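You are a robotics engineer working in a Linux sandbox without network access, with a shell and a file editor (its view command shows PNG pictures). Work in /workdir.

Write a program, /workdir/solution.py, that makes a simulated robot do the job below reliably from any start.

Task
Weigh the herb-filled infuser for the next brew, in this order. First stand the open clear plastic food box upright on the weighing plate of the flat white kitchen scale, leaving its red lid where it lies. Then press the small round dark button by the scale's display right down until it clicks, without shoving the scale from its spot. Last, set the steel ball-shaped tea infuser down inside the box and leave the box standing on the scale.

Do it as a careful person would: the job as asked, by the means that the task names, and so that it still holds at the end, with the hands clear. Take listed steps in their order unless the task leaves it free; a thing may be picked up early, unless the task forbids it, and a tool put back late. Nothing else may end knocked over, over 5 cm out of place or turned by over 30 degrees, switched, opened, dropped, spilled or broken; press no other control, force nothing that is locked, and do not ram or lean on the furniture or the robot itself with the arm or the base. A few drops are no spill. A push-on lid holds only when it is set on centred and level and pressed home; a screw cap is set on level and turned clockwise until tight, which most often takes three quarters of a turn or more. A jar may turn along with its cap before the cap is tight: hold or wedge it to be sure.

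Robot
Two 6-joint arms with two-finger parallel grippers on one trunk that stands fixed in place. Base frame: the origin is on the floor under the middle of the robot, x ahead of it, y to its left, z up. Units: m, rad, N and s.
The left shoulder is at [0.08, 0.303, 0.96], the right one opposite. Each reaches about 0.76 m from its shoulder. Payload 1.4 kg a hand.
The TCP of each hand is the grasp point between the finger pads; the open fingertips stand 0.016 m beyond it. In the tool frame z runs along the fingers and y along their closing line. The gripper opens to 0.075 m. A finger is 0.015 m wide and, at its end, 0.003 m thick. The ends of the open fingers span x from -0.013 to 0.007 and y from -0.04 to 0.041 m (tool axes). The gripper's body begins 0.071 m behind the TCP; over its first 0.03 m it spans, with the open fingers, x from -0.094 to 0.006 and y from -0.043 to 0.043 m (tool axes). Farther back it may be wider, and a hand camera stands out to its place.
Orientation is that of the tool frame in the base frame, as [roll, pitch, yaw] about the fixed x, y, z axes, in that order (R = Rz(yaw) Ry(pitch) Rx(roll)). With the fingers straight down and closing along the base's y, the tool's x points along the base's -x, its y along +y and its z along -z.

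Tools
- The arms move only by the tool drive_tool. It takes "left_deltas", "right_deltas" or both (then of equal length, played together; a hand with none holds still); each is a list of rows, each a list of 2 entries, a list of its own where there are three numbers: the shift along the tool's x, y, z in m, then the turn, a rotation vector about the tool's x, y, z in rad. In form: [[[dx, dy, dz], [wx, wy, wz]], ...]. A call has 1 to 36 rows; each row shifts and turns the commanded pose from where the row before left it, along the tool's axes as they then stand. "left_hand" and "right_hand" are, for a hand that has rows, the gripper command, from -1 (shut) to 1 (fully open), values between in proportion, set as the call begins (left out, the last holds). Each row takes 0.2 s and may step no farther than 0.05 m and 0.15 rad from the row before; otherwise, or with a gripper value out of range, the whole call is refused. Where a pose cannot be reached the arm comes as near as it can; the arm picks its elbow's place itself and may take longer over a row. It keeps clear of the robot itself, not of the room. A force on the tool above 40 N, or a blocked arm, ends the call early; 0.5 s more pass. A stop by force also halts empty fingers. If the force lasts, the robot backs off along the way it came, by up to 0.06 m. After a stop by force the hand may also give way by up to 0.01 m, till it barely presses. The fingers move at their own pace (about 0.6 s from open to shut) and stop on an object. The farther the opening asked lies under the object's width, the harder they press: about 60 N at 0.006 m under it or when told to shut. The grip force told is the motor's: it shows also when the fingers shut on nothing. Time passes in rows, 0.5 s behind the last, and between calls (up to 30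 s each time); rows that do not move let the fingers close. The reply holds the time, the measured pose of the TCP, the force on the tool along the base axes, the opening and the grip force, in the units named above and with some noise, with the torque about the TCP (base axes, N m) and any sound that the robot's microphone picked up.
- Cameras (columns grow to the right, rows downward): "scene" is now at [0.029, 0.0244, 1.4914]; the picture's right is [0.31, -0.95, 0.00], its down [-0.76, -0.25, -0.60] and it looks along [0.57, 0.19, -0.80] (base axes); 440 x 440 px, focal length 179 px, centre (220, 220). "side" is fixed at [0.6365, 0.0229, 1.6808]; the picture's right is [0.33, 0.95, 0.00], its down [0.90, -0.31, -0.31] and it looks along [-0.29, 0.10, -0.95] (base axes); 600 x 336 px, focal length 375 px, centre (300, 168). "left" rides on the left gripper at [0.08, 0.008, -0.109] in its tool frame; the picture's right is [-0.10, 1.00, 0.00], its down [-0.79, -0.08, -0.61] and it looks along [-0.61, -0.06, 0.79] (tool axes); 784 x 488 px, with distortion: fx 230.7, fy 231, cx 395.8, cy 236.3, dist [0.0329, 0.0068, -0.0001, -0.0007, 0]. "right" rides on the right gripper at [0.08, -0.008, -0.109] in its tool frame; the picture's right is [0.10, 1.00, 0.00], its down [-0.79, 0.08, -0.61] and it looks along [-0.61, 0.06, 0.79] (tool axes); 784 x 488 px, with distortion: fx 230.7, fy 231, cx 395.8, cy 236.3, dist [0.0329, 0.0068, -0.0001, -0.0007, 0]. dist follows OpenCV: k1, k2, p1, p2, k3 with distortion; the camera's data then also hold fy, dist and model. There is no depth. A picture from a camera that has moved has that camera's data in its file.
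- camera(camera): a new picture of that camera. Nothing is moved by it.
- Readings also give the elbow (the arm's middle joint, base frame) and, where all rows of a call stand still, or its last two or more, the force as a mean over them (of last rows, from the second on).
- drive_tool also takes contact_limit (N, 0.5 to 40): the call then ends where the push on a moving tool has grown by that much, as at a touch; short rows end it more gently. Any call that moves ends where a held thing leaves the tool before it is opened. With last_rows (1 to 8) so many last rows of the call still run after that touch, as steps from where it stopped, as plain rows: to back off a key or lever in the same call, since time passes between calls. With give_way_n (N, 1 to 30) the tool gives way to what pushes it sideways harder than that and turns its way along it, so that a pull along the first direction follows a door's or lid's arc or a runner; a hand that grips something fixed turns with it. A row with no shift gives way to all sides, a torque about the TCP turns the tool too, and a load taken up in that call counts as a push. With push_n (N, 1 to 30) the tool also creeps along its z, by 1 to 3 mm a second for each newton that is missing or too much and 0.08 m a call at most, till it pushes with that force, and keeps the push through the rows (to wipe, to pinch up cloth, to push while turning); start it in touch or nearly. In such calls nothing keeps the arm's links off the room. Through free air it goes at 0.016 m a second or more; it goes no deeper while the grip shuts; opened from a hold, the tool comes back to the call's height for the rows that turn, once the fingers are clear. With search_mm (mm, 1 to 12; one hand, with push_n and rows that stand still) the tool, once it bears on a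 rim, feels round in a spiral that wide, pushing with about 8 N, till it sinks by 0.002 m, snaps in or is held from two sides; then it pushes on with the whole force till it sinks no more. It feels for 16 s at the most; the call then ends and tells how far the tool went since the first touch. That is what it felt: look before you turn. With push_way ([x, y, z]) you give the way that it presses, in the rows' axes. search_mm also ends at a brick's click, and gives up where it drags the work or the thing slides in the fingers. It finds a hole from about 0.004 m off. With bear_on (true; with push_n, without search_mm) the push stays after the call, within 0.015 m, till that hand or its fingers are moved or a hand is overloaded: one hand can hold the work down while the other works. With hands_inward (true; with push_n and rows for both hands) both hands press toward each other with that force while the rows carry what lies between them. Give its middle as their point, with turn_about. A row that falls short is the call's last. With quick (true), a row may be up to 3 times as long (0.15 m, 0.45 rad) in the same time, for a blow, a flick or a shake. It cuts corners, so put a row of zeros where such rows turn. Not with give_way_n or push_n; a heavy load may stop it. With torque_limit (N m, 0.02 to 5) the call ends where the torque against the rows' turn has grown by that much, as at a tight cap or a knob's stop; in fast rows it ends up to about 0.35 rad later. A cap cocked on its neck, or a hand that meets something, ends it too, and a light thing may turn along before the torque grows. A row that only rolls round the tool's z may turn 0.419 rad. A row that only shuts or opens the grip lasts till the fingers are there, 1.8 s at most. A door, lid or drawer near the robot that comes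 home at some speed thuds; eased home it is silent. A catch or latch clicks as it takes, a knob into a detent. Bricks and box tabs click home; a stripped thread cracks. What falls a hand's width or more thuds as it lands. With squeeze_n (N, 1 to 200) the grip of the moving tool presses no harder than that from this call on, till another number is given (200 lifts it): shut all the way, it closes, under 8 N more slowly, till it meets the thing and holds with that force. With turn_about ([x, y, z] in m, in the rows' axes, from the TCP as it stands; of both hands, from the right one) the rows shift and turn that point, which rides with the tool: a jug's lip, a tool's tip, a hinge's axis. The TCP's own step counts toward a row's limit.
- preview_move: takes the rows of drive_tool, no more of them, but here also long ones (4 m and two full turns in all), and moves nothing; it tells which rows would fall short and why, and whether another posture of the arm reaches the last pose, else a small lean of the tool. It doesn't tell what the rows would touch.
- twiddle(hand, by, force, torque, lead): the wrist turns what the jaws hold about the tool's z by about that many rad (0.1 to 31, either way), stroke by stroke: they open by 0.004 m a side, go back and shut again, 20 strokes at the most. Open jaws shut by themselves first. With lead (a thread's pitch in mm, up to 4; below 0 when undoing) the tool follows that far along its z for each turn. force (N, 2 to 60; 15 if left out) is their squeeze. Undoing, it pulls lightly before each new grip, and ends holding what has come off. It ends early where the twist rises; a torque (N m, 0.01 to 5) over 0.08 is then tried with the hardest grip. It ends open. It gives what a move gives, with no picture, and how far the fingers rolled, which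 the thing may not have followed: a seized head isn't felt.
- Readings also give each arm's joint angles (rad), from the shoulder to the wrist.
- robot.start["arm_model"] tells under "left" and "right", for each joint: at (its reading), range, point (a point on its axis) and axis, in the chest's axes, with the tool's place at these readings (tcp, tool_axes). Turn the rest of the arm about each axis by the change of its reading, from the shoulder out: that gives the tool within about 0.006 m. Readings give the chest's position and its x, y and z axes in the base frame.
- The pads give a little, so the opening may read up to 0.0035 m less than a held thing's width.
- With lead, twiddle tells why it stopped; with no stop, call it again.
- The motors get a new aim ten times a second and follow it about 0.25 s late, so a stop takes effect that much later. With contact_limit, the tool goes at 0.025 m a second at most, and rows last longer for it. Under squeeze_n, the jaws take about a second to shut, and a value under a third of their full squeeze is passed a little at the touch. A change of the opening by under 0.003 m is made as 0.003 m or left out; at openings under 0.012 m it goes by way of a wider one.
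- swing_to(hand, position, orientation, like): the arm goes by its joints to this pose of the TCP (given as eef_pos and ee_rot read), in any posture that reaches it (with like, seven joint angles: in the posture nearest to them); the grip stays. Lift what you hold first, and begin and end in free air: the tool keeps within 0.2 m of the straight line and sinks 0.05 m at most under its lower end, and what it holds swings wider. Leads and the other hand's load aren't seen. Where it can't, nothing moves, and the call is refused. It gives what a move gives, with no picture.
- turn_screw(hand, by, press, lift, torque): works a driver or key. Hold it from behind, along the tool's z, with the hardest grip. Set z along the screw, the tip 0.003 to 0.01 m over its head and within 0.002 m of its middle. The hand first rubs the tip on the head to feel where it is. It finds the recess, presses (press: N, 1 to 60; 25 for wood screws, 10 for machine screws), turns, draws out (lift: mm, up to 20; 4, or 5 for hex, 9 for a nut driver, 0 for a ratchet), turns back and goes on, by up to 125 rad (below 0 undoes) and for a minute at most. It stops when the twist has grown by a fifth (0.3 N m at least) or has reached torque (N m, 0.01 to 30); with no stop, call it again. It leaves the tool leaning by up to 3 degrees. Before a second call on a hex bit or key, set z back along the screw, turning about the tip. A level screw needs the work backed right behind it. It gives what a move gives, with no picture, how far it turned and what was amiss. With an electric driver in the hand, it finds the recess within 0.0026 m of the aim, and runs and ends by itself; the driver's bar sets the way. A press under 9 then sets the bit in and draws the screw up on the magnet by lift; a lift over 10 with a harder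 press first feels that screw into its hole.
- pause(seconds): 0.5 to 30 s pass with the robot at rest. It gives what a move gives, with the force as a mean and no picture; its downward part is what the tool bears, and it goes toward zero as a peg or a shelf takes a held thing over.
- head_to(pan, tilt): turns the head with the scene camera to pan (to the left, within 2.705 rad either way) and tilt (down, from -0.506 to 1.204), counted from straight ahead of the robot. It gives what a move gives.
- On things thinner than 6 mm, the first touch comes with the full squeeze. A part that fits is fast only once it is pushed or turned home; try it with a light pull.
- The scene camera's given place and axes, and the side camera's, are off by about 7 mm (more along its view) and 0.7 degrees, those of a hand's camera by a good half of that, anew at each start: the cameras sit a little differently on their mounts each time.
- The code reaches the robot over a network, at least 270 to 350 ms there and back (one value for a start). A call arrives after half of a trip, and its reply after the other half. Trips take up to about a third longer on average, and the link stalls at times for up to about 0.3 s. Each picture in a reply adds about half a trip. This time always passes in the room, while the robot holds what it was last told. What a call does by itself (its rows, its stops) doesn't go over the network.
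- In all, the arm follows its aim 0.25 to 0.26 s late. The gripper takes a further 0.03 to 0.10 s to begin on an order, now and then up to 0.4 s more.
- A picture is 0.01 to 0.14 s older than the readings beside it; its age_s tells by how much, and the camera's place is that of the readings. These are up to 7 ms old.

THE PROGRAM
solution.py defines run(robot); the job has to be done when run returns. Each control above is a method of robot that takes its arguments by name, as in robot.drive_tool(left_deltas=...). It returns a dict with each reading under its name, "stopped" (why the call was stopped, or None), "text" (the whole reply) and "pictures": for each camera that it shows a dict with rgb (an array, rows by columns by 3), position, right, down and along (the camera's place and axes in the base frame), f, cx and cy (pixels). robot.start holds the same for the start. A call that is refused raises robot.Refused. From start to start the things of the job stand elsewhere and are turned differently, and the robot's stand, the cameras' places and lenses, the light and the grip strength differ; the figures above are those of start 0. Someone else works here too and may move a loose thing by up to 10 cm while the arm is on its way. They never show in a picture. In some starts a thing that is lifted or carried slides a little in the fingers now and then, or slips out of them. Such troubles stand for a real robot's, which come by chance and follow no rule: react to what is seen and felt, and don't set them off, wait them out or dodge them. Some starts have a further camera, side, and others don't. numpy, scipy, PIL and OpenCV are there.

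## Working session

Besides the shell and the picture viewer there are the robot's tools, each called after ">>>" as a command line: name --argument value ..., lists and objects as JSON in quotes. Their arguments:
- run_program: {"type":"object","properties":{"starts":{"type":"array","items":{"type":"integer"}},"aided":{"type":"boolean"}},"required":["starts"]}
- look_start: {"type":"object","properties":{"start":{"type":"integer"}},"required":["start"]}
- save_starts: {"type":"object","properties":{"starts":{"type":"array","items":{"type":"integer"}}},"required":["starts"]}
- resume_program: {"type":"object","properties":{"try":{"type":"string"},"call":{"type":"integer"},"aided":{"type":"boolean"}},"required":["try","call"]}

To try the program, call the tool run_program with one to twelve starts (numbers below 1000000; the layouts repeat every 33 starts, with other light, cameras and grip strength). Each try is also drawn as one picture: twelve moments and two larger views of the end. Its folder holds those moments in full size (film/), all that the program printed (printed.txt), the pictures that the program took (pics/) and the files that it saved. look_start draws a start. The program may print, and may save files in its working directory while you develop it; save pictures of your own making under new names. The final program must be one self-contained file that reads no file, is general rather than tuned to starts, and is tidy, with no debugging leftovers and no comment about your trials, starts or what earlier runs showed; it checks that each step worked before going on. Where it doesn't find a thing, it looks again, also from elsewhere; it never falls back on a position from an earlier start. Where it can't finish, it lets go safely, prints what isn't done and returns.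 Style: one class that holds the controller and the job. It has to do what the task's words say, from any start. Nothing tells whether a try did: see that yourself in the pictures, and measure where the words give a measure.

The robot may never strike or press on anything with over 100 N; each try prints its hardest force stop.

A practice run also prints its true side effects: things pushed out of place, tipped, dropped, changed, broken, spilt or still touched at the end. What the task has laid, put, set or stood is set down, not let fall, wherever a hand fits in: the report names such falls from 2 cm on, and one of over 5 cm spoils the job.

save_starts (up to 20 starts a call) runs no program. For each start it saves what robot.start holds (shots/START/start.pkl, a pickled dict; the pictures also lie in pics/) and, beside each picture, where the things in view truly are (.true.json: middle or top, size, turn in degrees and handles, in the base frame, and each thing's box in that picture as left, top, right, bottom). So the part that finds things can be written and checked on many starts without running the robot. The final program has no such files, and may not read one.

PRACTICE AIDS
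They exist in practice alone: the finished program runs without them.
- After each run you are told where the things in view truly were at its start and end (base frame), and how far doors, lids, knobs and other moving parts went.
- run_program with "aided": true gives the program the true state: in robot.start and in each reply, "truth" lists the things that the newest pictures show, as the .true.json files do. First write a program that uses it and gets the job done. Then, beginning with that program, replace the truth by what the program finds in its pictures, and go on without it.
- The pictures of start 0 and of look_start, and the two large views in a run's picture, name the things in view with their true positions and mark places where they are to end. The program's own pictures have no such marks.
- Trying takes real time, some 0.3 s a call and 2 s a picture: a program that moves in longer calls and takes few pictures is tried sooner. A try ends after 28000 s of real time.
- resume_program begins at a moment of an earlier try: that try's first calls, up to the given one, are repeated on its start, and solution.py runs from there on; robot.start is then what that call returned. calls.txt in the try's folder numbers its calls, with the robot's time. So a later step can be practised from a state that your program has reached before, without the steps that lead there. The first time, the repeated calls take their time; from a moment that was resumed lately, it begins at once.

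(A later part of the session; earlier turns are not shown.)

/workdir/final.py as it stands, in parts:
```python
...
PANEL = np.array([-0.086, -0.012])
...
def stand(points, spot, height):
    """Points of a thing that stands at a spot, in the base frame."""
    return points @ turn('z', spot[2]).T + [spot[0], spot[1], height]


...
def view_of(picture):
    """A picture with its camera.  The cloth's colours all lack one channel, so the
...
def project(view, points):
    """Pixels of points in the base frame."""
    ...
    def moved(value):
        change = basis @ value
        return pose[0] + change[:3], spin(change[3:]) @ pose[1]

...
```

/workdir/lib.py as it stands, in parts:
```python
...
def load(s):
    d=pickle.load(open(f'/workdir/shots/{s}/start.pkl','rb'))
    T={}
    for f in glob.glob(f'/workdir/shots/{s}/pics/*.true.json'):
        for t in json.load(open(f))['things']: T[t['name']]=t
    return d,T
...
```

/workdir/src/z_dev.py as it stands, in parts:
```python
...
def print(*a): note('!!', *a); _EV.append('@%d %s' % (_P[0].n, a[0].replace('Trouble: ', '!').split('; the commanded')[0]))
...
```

View /workdir/v/end21.png

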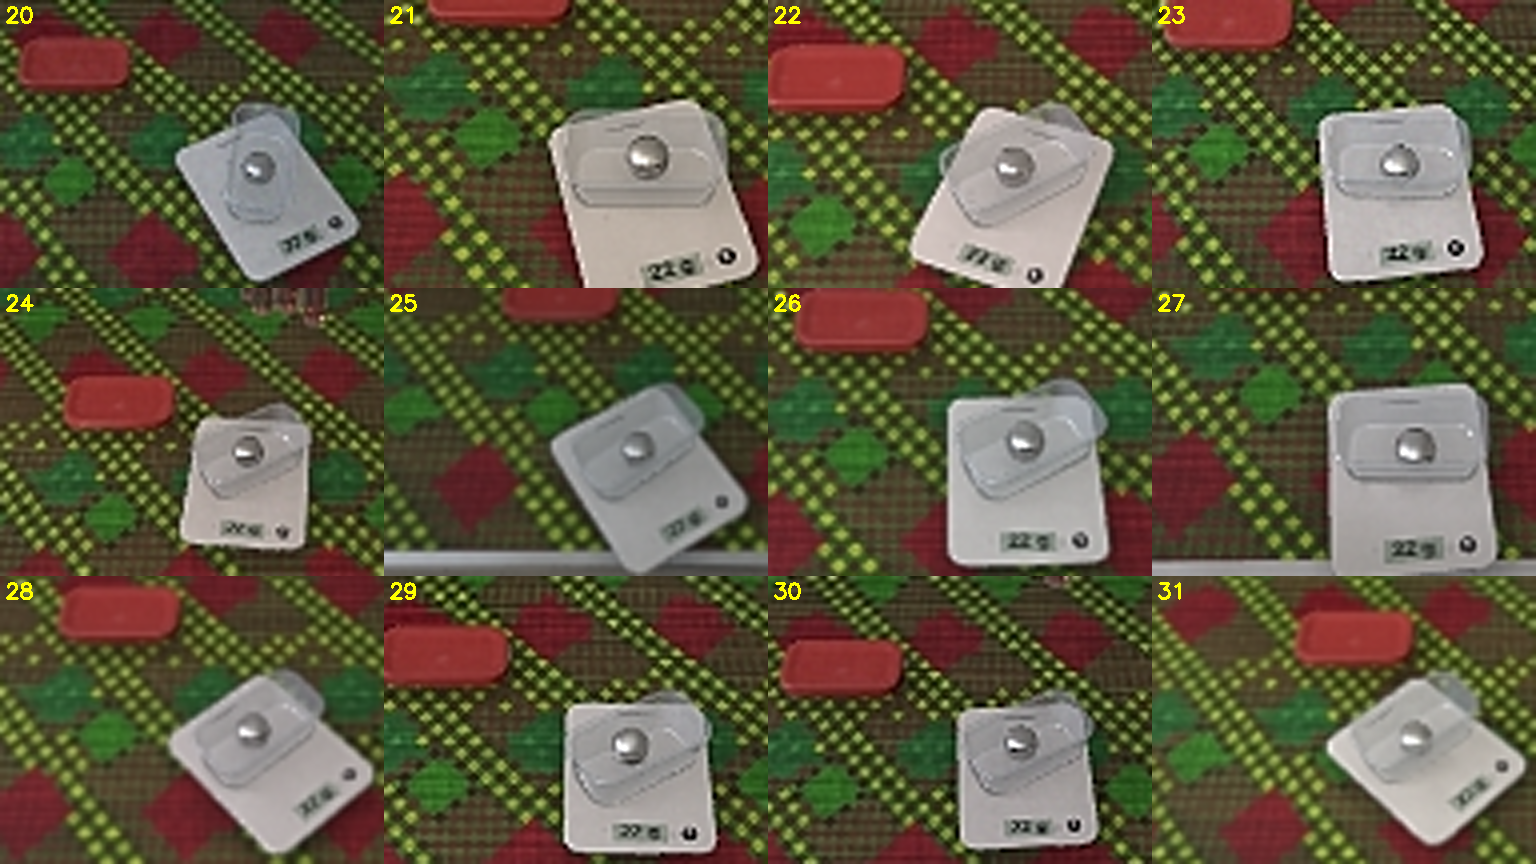

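View /workdir/runs/021_start29/film.png

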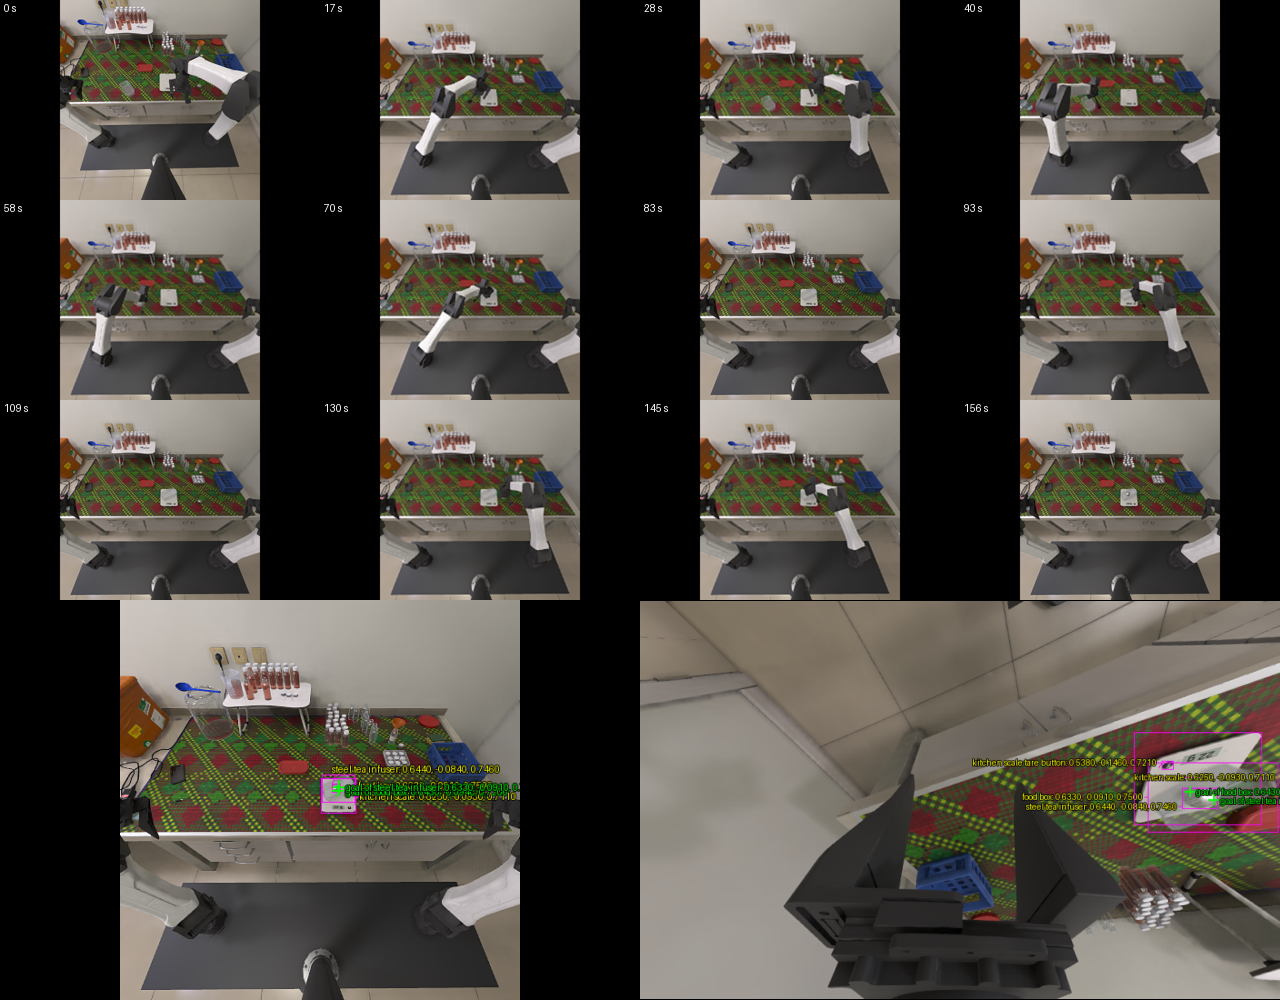

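>>> run_program --starts '[1013,2027,3041,4057,5077,6089,7103,8117,9133,10151,11171,32]'

```text
start 1013: the program ran to its end; ended at 166 s after 93 calls; force stops 0; side effects: none; picture: runs/022_start1013/film.png
truly, at the start (base frame, m): food box middle [0.525, 0.249, 0.732], turned -29.0 degrees; kitchen scale pan top [0.48, -0.022, 0.72], turned -83.0 degrees; kitchen scale tare button middle [0.383, -0.089, 0.721], slid to -0.0 (shut 0.0, open 0.002); steel tea infuser middle [0.336, -0.192, 0.72], turned -9.0 degrees; kitchen scale middle [0.462, -0.024, 0.711], turned -83.0 degrees
truly, at the end (base frame, m): food box middle [0.479, -0.027, 0.75], turned -90.0 degrees; kitchen scale pan top [0.48, -0.022, 0.72], turned -83.0 degrees; kitchen scale tare button middle [0.383, -0.089, 0.721], slid to -0.0 (shut 0.0, open 0.002); steel tea infuser middle [0.475, -0.029, 0.742], turned -19.0 degrees; kitchen scale middle [0.462, -0.024, 0.711], turned -83.0 degrees
truly, parts that move: kitchen scale tare button slides from 0 (shut) to 2 (open) mm: -0 at the start, -0 to 2 on the way, -0 at the end; second counter drawer slides from 0 (shut) to 415 (open) mm: 0 at the start, 0 to 0 on the way, 0 at the end; left stock cupboard door turns from 0 (shut) to 108 (open) degrees: 0 at the start, 0 to 0 on the way, 0 at the end; right stock cupboard door turns from 0 (shut) to 108 (open) degrees: 0 at the start, 0 to 0 on the way, 0 at the end
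Trouble: the infuser is not where it was seen.

start 2027: the program ran to its end; ended at 149 s after 82 calls; force stops 0; side effects: none; picture: runs/022_start2027/film.png
truly, at the start (base frame, m): food box middle [0.576, 0.274, 0.732], turned 11.0 degrees; kitchen scale pan top [0.533, -0.015, 0.72], turned -78.0 degrees; kitchen scale tare button middle [0.443, -0.091, 0.721], slid to -0.0 (shut 0.0, open 0.002); steel tea infuser middle [0.455, -0.167, 0.72], turned 20.0 degrees; kitchen scale middle [0.515, -0.019, 0.711], turned -78.0 degrees; blue bottle cap middle [0.506, 0.924, 0.862], turned -70.0 degrees; barrel plug middle [0.594, 0.768, 0.707], turned -65.0 degrees
truly, at the end (base frame, m): food box middle [0.534, -0.016, 0.75], turned -11.0 degrees; kitchen scale pan top [0.533, -0.015, 0.72], turned -78.0 degrees; kitchen scale tare button middle [0.443, -0.091, 0.721], slid to -0.0 (shut 0.0, open 0.002); steel tea infuser middle [0.531, -0.008, 0.742], turned 16.0 degrees; kitchen scale middle [0.515, -0.019, 0.711], turned -78.0 degrees
truly, parts that move: kitchen scale tare button slides from 0 (shut) to 2 (open) mm: -0 at the start, -0 to 2 on the way, -0 at the end; top counter drawer slides from 0 (shut) to 415 (open) mm: 0 at the start, 0 to 0 on the way, 0 at the end; second counter drawer slides from 0 (shut) to 415 (open) mm: 0 at the start, 0 to 0 on the way, 0 at the end; third counter drawer slides from 0 (shut) to 415 (open) mm: 0 at the start, 0 to 0 on the way, 0 at the end; left stock cupboard door turns from 0 (shut) to 108 (open) degrees: 0 at the start, 0 to 0 on the way, 0 at the end

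start 3041: the program ran to its end; ended at 154 s after 90 calls; force stops 0; side effects: none; picture: runs/022_start3041/film.png
truly, at the start (base frame, m): food box middle [0.476, 0.39, 0.732], turned -145.0 degrees; kitchen scale pan top [0.509, 0.081, 0.72], turned -106.0 degrees; kitchen scale tare button middle [0.394, 0.057, 0.721], slid to -0.0 (shut 0.0, open 0.002); steel tea infuser middle [0.469, -0.15, 0.72], turned 43.0 degrees; kitchen scale middle [0.492, 0.086, 0.711], turned -106.0 degrees; blue bottle cap middle [0.456, 0.974, 0.862], turned -70.0 degrees
truly, at the end (base frame, m): food box middle [0.511, 0.078, 0.75], turned 131.0 degrees; kitchen scale pan top [0.509, 0.081, 0.72], turned -106.0 degrees; kitchen scale tare button middle [0.394, 0.057, 0.721], slid to -0.0 (shut 0.0, open 0.002); steel tea infuser middle [0.517, 0.085, 0.743], turned 63.0 degrees; kitchen scale middle [0.492, 0.086, 0.711], turned -106.0 degrees
truly, parts that move: kitchen scale tare button slides from 0 (shut) to 2 (open) mm: -0 at the start, -0 to 2 on the way, -0 at the end; second counter drawer slides from 0 (shut) to 415 (open) mm: 0 at the start, 0 to 0 on the way, 0 at the end; third counter drawer slides from 0 (shut) to 415 (open) mm: 0 at the start, 0 to 0 on the way, 0 at the end; left stock cupboard door turns from 0 (shut) to 108 (open) degrees: 0 at the start, 0 to 0 on the way, 0 at the end

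start 4057: the program ran to its end; ended at 173 s after 90 calls; force stops 0; side effects: none; picture: runs/022_start4057/film.png
truly, at the start (base frame, m): food box middle [0.621, 0.358, 0.732], turned -1.0 degrees; kitchen scale pan top [0.573, 0.145, 0.72], turned -44.0 degrees; kitchen scale tare button middle [0.539, 0.032, 0.721], slid to -0.0 (shut 0.0, open 0.002); steel tea infuser middle [0.536, -0.125, 0.72], turned 75.0 degrees; kitchen scale middle [0.56, 0.132, 0.711], turned -44.0 degrees
truly, at the end (base frame, m): food box middle [0.576, 0.145, 0.75], turned -50.0 degrees; kitchen scale pan top [0.573, 0.145, 0.72], turned -44.0 degrees; kitchen scale tare button middle [0.539, 0.032, 0.721], slid to -0.0 (shut 0.0, open 0.002); steel tea infuser middle [0.576, 0.147, 0.742], turned 135.0 degrees; kitchen scale middle [0.56, 0.132, 0.711], turned -44.0 degrees
truly, parts that move: kitchen scale tare button slides from 0 (shut) to 2 (open) mm: -0 at the start, -0 to 2 on the way, -0 at the end; second counter drawer slides from 0 (shut) to 415 (open) mm: 0 at the start, 0 to 0 on the way, 0 at the end; left stock cupboard door turns from 0 (shut) to 108 (open) degrees: 0 at the start, 0 to 0 on the way, 0 at the end

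start 5077: the program ran to its end; ended at 155 s after 88 calls; force stops 0; side effects: none; picture: runs/022_start5077/film.png
truly, at the start (base frame, m): food box middle [0.486, 0.405, 0.732], turned -74.0 degrees; kitchen scale pan top [0.538, 0.042, 0.72], turned -48.0 degrees; kitchen scale tare button middle [0.498, -0.069, 0.721], slid to -0.0 (shut 0.0, open 0.002); steel tea infuser middle [0.472, -0.216, 0.72], turned 77.0 degrees; kitchen scale middle [0.525, 0.03, 0.711], turned -48.0 degrees
truly, at the end (base frame, m): food box middle [0.542, 0.039, 0.75], turned -61.0 degrees; kitchen scale pan top [0.538, 0.042, 0.72], turned -48.0 degrees; kitchen scale tare button middle [0.498, -0.069, 0.721], slid to -0.0 (shut 0.0, open 0.002); steel tea infuser middle [0.55, 0.045, 0.743], turned 93.0 degrees; kitchen scale middle [0.525, 0.03, 0.711], turned -48.0 degrees
truly, parts that move: kitchen scale tare button slides from 0 (shut) to 2 (open) mm: -0 at the start, -0 to 2 on the way, -0 at the end; second counter drawer slides from 0 (shut) to 415 (open) mm: 0 at the start, 0 to 0 on the way, 0 at the end; third counter drawer slides from 0 (shut) to 415 (open) mm: 0 at the start, 0 to 0 on the way, 0 at the end; left stock cupboard door turns from 0 (shut) to 108 (open) degrees: 0 at the start, 0 to 0 on the way, 0 at the end; right stock cupboard door turns from 0 (shut) to 108 (open) degrees: 0 at the start, 0 to 0 on the way, 0 at the end

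start 6089: the program ran to its end; ended at 169 s after 93 calls; force stops 0; side effects: none; picture: runs/022_start6089/film.png
truly, at the start (base frame, m): food box middle [0.449, 0.248, 0.732], turned -99.0 degrees; kitchen scale pan top [0.457, -0.032, 0.72], turned -72.0 degrees; kitchen scale tare button middle [0.376, -0.117, 0.721], slid to -0.0 (shut 0.0, open 0.002); steel tea infuser middle [0.416, -0.198, 0.72], turned 98.0 degrees; kitchen scale middle [0.44, -0.038, 0.711], turned -72.0 degrees
truly, at the end (base frame, m): food box middle [0.459, -0.032, 0.75], turned 178.0 degrees; kitchen scale pan top [0.457, -0.032, 0.72], turned -72.0 degrees; kitchen scale tare button middle [0.376, -0.117, 0.721], slid to -0.0 (shut 0.0, open 0.002); steel tea infuser middle [0.457, -0.036, 0.743], turned -151.0 degrees; kitchen scale middle [0.44, -0.038, 0.711], turned -72.0 degrees; blue bottle cap middle [0.406, 0.924, 0.862], turned -70.0 degrees
truly, parts that move: kitchen scale tare button slides from 0 (shut) to 2 (open) mm: -0 at the start, -0 to 2 on the way, -0 at the end; second counter drawer slides from 0 (shut) to 415 (open) mm: 0 at the start, 0 to 0 on the way, 0 at the end; left stock cupboard door turns from 0 (shut) to 108 (open) degrees: 0 at the start, 0 to 0 on the way, 0 at the end

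start 7103: the program ran to its end; ended at 181 s after 101 calls; force stops 0; side effects: none; picture: runs/022_start7103/film.png
truly, at the start (base frame, m): food box middle [0.603, 0.186, 0.732], turned 75.0 degrees; kitchen scale pan top [0.568, -0.019, 0.72], turned -98.0 degrees; kitchen scale tare button middle [0.457, -0.059, 0.721], slid to -0.0 (shut 0.0, open 0.002); steel tea infuser middle [0.521, -0.222, 0.72], turned 64.0 degrees; kitchen scale middle [0.55, -0.016, 0.711], turned -98.0 degrees
truly, at the end (base frame, m): food box middle [0.568, -0.017, 0.75], turned -31.0 degrees; kitchen scale pan top [0.568, -0.019, 0.72], turned -98.0 degrees; kitchen scale tare button middle [0.457, -0.059, 0.721], slid to -0.0 (shut 0.0, open 0.002); steel tea infuser middle [0.574, -0.009, 0.742], turned 118.0 degrees; kitchen scale middle [0.55, -0.016, 0.711], turned -98.0 degrees
truly, parts that move: kitchen scale tare button slides from 0 (shut) to 2 (open) mm: -0 at the start, -0 to 2 on the way, -0 at the end; top counter drawer slides from 0 (shut) to 415 (open) mm: 0 at the start, 0 to 0 on the way, 0 at the end; second counter drawer slides from 0 (shut) to 415 (open) mm: 0 at the start, 0 to 0 on the way, 0 at the end; left stock cupboard door turns from 0 (shut) to 108 (open) degrees: 0 at the start, 0 to 0 on the way, 0 at the end
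Trouble: the infuser is not where it was seen.

start 8117: the program ran to its end; ended at 149 s after 85 calls; force stops 0; side effects: none; picture: runs/022_start8117/film.png
truly, at the start (base frame, m): food box middle [0.563, 0.251, 0.732], turned -64.0 degrees; kitchen scale pan top [0.522, 0.008, 0.72], turned -56.0 degrees; kitchen scale tare button middle [0.466, -0.096, 0.721], slid to -0.0 (shut 0.0, open 0.002); steel tea infuser middle [0.544, -0.19, 0.72], turned 37.0 degrees; kitchen scale middle [0.507, -0.002, 0.711], turned -56.0 degrees
truly, at the end (base frame, m): food box middle [0.523, 0.006, 0.75], turned -60.0 degrees; kitchen scale pan top [0.522, 0.008, 0.72], turned -56.0 degrees; kitchen scale tare button middle [0.466, -0.096, 0.721], slid to -0.0 (shut 0.0, open 0.002); steel tea infuser middle [0.528, 0.009, 0.743], turned 41.0 degrees; kitchen scale middle [0.507, -0.002, 0.711], turned -56.0 degrees
truly, parts that move: kitchen scale tare button slides from 0 (shut) to 2 (open) mm: -0 at the start, -0 to 2 on the way, -0 at the end; second counter drawer slides from 0 (shut) to 415 (open) mm: 0 at the start, 0 to 0 on the way, 0 at the end; left stock cupboard door turns from 0 (shut) to 108 (open) degrees: 0 at the start, 0 to 0 on the way, 0 at the end

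start 9133: the program ran to its end; ended at 153 s after 85 calls; force stops 0; side effects: none; picture: runs/022_start9133/film.png
truly, at the start (base frame, m): food box middle [0.492, 0.258, 0.732], turned 5.0 degrees; kitchen scale pan top [0.479, 0.07, 0.72], turned -57.0 degrees; kitchen scale tare button middle [0.422, -0.033, 0.721], slid to -0.0 (shut 0.0, open 0.002); steel tea infuser middle [0.527, -0.247, 0.72], turned 172.0 degrees; kitchen scale middle [0.464, 0.06, 0.711], turned -57.0 degrees
truly, at the end (base frame, m): food box middle [0.479, 0.069, 0.75], turned -50.0 degrees; kitchen scale pan top [0.479, 0.07, 0.72], turned -57.0 degrees; kitchen scale tare button middle [0.422, -0.033, 0.721], slid to -0.0 (shut 0.0, open 0.002); steel tea infuser middle [0.48, 0.067, 0.743], turned -160.0 degrees; kitchen scale middle [0.464, 0.06, 0.711], turned -57.0 degrees
truly, parts that move: kitchen scale tare button slides from 0 (shut) to 2 (open) mm: -0 at the start, -0 to 2 on the way, -0 at the end; top counter drawer slides from 0 (shut) to 415 (open) mm: 0 at the start, 0 to 0 on the way, 0 at the end; second counter drawer slides from 0 (shut) to 415 (open) mm: 0 at the start, 0 to 0 on the way, 0 at the end; third counter drawer slides from 0 (shut) to 415 (open) mm: 0 at the start, 0 to 0 on the way, 0 at the end; left stock cupboard door turns from 0 (shut) to 108 (open) degrees: 0 at the start, 0 to 0 on the way, 0 at the end

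start 10151: the program ran to its end; ended at 202 s after 108 calls; force stops 0; side effects: none; picture: runs/022_start10151/film.png
truly, at the start (base frame, m): food box middle [0.435, 0.31, 0.732], turned 32.0 degrees; kitchen scale pan top [0.51, -0.116, 0.72], turned -63.0 degrees; kitchen scale tare button middle [0.442, -0.212, 0.721], slid to -0.0 (shut 0.0, open 0.002); steel tea infuser middle [0.343, -0.32, 0.72], turned 121.0 degrees; kitchen scale middle [0.494, -0.124, 0.711], turned -63.0 degrees; lid middle [0.72, 0.15, 0.72], turned -90.0 degrees
truly, at the end (base frame, m): food box middle [0.511, -0.117, 0.75], turned -10.0 degrees; kitchen scale pan top [0.51, -0.116, 0.72], turned -63.0 degrees; kitchen scale tare button middle [0.442, -0.212, 0.721], slid to -0.0 (shut 0.0, open 0.002); steel tea infuser middle [0.511, -0.113, 0.742], turned -174.0 degrees; kitchen scale middle [0.494, -0.124, 0.711], turned -63.0 degrees; water bottle middle [0.406, 0.874, 0.783], turned -70.0 degrees
truly, parts that move: kitchen scale tare button slides from 0 (shut) to 2 (open) mm: -0 at the start, -0 to 2 on the way, -0 at the end; second counter drawer slides from 0 (shut) to 415 (open) mm: 0 at the start, 0 to 0 on the way, 0 at the end; third counter drawer slides from 0 (shut) to 415 (open) mm: 0 at the start, 0 to 0 on the way, 0 at the end; left stock cupboard door turns from 0 (shut) to 108 (open) degrees: 0 at the start, 0 to 0 on the way, 0 at the end; right stock cupboard door turns from 0 (shut) to 108 (open) degrees: 0 at the start, 0 to 0 on the way, 0 at the end

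start 11171: the program ran to its end; ended at 182 s after 100 calls; force stops 0; side effects: none; picture: runs/022_start11171/film.png
truly, at the start (base frame, m): food box middle [0.449, 0.248, 0.732], turned -99.0 degrees; kitchen scale pan top [0.457, -0.032, 0.72], turned -72.0 degrees; kitchen scale tare button middle [0.376, -0.117, 0.721], slid to -0.0 (shut 0.0, open 0.002); steel tea infuser middle [0.416, -0.198, 0.72], turned 98.0 degrees; kitchen scale middle [0.44, -0.038, 0.711], turned -72.0 degrees
truly, at the end (base frame, m): food box middle [0.459, -0.034, 0.75], turned 170.0 degrees; kitchen scale pan top [0.457, -0.032, 0.72], turned -72.0 degrees; kitchen scale tare button middle [0.376, -0.117, 0.721], slid to -0.0 (shut 0.0, open 0.002); steel tea infuser middle [0.457, -0.038, 0.742], turned 156.0 degrees; kitchen scale middle [0.44, -0.038, 0.711], turned -72.0 degrees
truly, parts that move: kitchen scale tare button slides from 0 (shut) to 2 (open) mm: -0 at the start, -0 to 2 on the way, -0 at the end; second counter drawer slides from 0 (shut) to 415 (open) mm: 0 at the start, 0 to 0 on the way, 0 at the end; left stock cupboard door turns from 0 (shut) to 108 (open) degrees: 0 at the start, 0 to 0 on the way, 0 at the end; right stock cupboard door turns from 0 (shut) to 108 (open) degrees: 0 at the start, 0 to 0 on the way, 0 at the end
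Trouble: the infuser is not where it was seen.

start 32: the program ran to its end; ended at 157 s after 87 calls; force stops 0; side effects: none; picture: runs/022_start32/film.png
truly, at the start (base frame, m): food box middle [0.563, 0.251, 0.732], turned -64.0 degrees; kitchen scale pan top [0.522, 0.008, 0.72], turned -56.0 degrees; kitchen scale tare button middle [0.466, -0.096, 0.721], slid to -0.0 (shut 0.0, open 0.002); steel tea infuser middle [0.544, -0.19, 0.72], turned 37.0 degrees; kitchen scale middle [0.507, -0.002, 0.711], turned -56.0 degrees
truly, at the end (base frame, m): food box middle [0.525, 0.005, 0.75], turned -60.0 degrees; kitchen scale pan top [0.522, 0.008, 0.72], turned -56.0 degrees; kitchen scale tare button middle [0.466, -0.096, 0.721], slid to -0.0 (shut 0.0, open 0.002); steel tea infuser middle [0.523, 0.005, 0.743], turned 47.0 degrees; kitchen scale middle [0.507, -0.002, 0.711], turned -56.0 degrees
truly, parts that move: kitchen scale tare button slides from 0 (shut) to 2 (open) mm: -0 at the start, -0 to 2 on the way, -0 at the end; second counter drawer slides from 0 (shut) to 415 (open) mm: 0 at the start, 0 to 0 on the way, 0 at the end; left stock cupboard door turns from 0 (shut) to 108 (open) degrees: 0 at the start, 0 to 0 on the way, 0 at the end
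```

```bash
cd /workdir && python3 - <<'E'
import cv2,glob,json,numpy as np
def crop(f,p,box,size,lab):
    c=json.load(open(f[:-4]+'.json')); c=c.get('camera',c)
    d=np.array(p)-c['position']; z=d@c['along']
    u,v=int(c['cx']+c['f']*(d@c['right'])/z),int(c['cy']+c['f']*(d@c['down'])/z)
    im=cv2.resize(cv2.imread(f)[v+box[0]:v+box[1],u+box[2]:u+box[3]],size,interpolation=cv2.INTER_CUBIC)
    cv2.putText(im,lab,(5,22),0,.6,(0,255,255),2); return im
S={1013:(.48,-.022),2027:(.533,-.015),3041:(.509,.081),4057:(.573,.145),5077:(.538,.042),6089:(.457,-.032),7103:(.568,-.019),8117:(.522,.008),9133:(.479,.07),10151:(.51,-.116),11171:(.457,-.032),32:(.522,.008)}
ims=[crop(sorted(glob.glob(f'runs/022_start{s}/pics/*scene.png'))[-1],[x,y,.74],(-34,38,-56,40),(352,264),str(s)) for s,(x,y) in S.items()]
cv2.imwrite('v/end22.png',np.vstack([np.hstack(ims[i:i+4]) for i in (0,4,8)]))
cols=[]
for r,p in (('021_start30',(.564,-.172)),('022_start1013',(.336,-.192)),('022_start7103',(.521,-.222)),('022_start11171',(.416,-.198))):
    fs=sorted(glob.glob(f'runs/{r}/pics/*scene.png'))
    cols.append(np.vstack([crop(f,[*p,.72],(-36,36,-48,48),(288,216),r[9:]+' '+l) for f,l in ((fs[-3],'before'),(fs[-2],'after'))]))
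cv2.imwrite('v/moved.png',np.hstack(cols))
E
grep -v drive_tool runs/022_start10151/calls.txt | tr '\n' ';'; ls runs/022_start10151/pics | grep png | tr '\n' ' '; cmp final.py solution.py && md5sum solution.py
```

```text
3 10.7 s head_to;4 11.2 s camera;5 12.5 s camera;7 19.1 s camera;9 25.5 s camera;11 29.9 s camera;13 34.3 s camera;15 41.3 s camera;18 45.0 s camera;30 65.0 s camera;34 69.0 s camera;42 85.0 s camera;44 89.1 s camera;47 96.4 s camera;50 103.8 s camera;53 107.9 s camera;63 122.3 s camera;65 126.5 s camera;68 133.9 s camera;71 141.7 s camera;74 145.3 s camera;77 148.3 s camera;89 166.4 s camera;93 170.8 s camera;102 186.3 s camera;104 190.4 s camera;107 198.0 s camera;000_left.png 000_right.png 000_scene.png 000_side.png 006_scene.png 007_left.png 010_left.png 013_right.png 015_right.png 018_scene.png 021_left.png 024_left.png 040_left.png 044_left.png 055_scene.png 057_left.png 061_right.png 065_right.png 069_right.png 081_scene.png 083_left.png 087_right.png 091_right.png 095_right.png 098_right.png 112_right.png 117_right.png 127_scene.png 129_left.png 133_right.png 94008cf230fdf3a8e74764b79993e229  solution.py
```

View /workdir/v/end22.png

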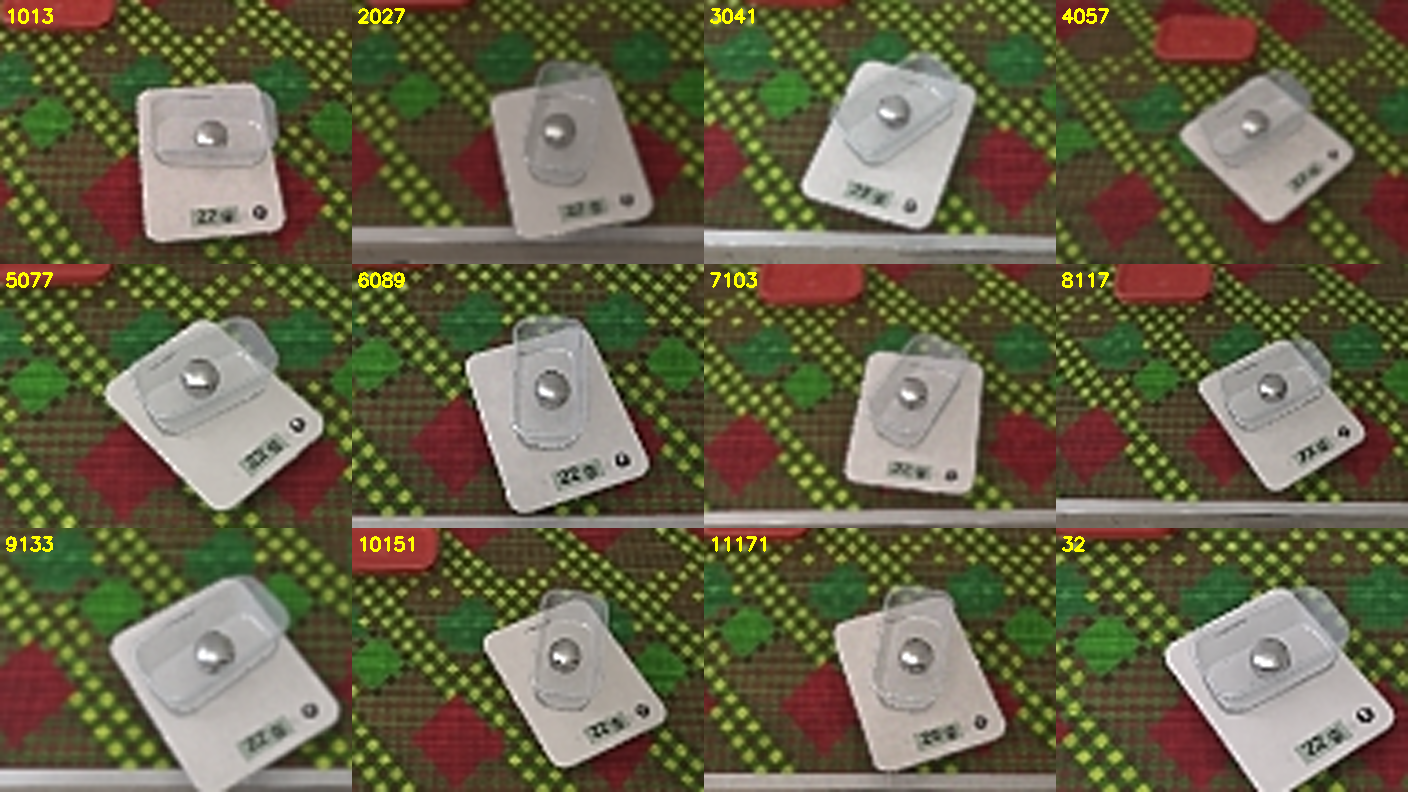

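View /workdir/v/moved.png

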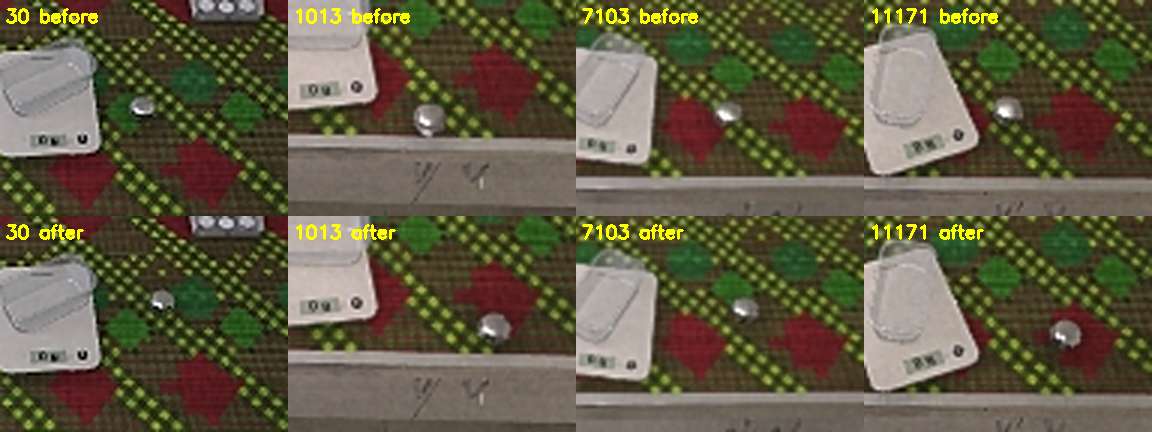

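```bash
cd /workdir && ls runs/022_start11171/pics | grep png | tr '\n' ' '; python3 - <<'E'
import cv2,glob,json,numpy as np
from final import view_of, project, on_scale, PANEL, stand
ims=[]
spot=np.array([.44,-.038,np.radians(-72+90)])
for f in sorted(glob.glob('runs/022_start11171/pics/*.png'))[-9:]:
    c=json.load(open(f[:-4]+'.json')); c=c.get('camera',c); im=cv2.imread(f)
    v=view_of({**c,'rgb':im})
    y,x=np.meshgrid(np.linspace(.09,-.09,480),np.linspace(-.04,-.13,240))
    pts=stand(np.stack([x,y,0*x],-1),spot,.72)
    px=project(v,pts).astype(np.float32)
    o=cv2.remap(im,px[...,0],px[...,1],cv2.INTER_CUBIC)
    cv2.putText(o,f.split('/')[-1],(5,22),0,.6,(0,255,255),2); ims.append(o)
cv2.imwrite('v/disp.png',np.vstack([np.hstack(ims[i:i+3]) for i in (0,3,6)]))
E
python3 -c "
import cv2; print(cv2.imread('/workdir/runs/022_start11171/film.png').shape)"; ls runs/022_start11171/film
```

```text
000_left.png 000_right.png 000_scene.png 000_side.png 006_scene.png 007_left.png 010_left.png 012_right.png 015_right.png 018_scene.png 021_left.png 024_left.png 040_left.png 044_left.png 055_scene.png 057_right.png 061_right.png 074_scene.png 076_left.png 080_right.png 084_right.png 088_scene.png 090_right.png 094_right.png 109_right.png 112_right.png 122_scene.png 124_left.png (1000, 1280, 3)
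00_0s.png
01_11s.png
02_32s.png
03_46s.png
04_63s.png
05_82s.png
06_87s.png
07_106s.png
08_120s.png
09_135s.png
10_161s.png
11_182s.png
```

View /workdir/v/disp.png

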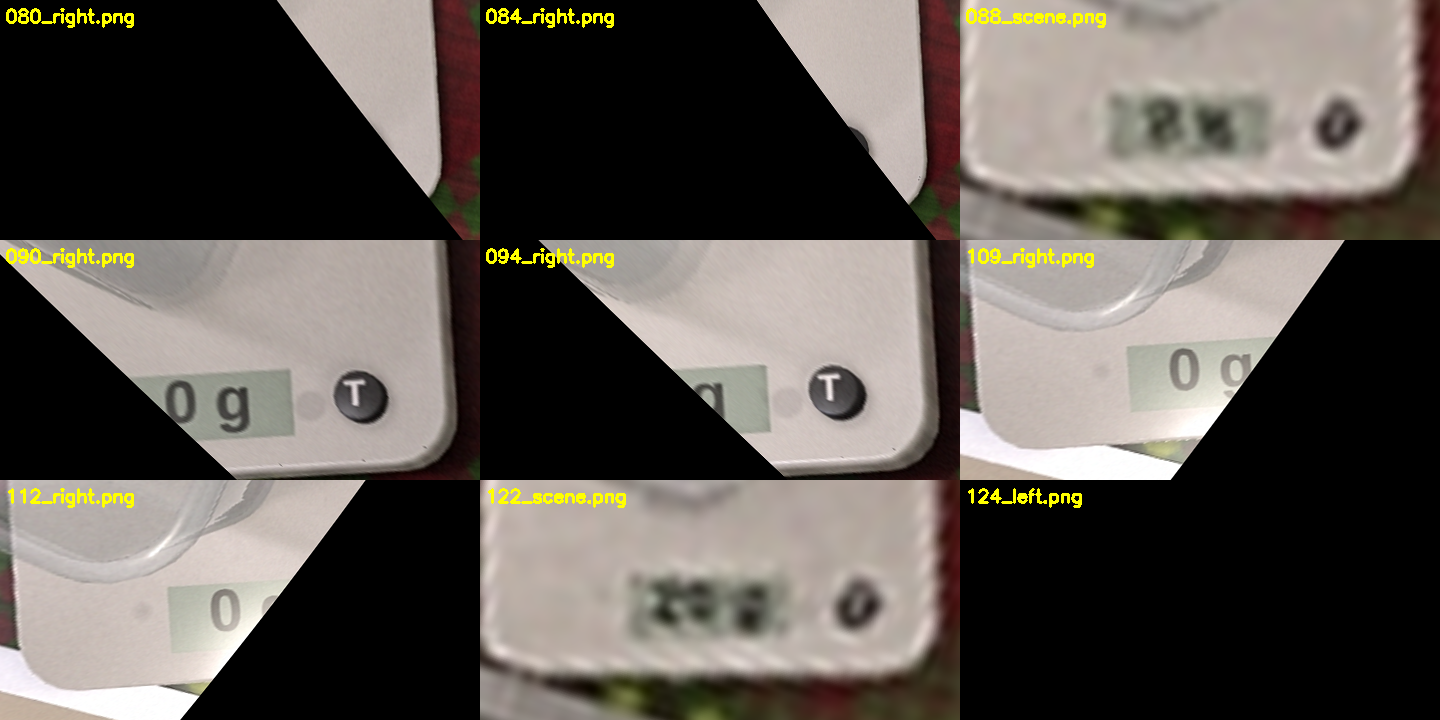

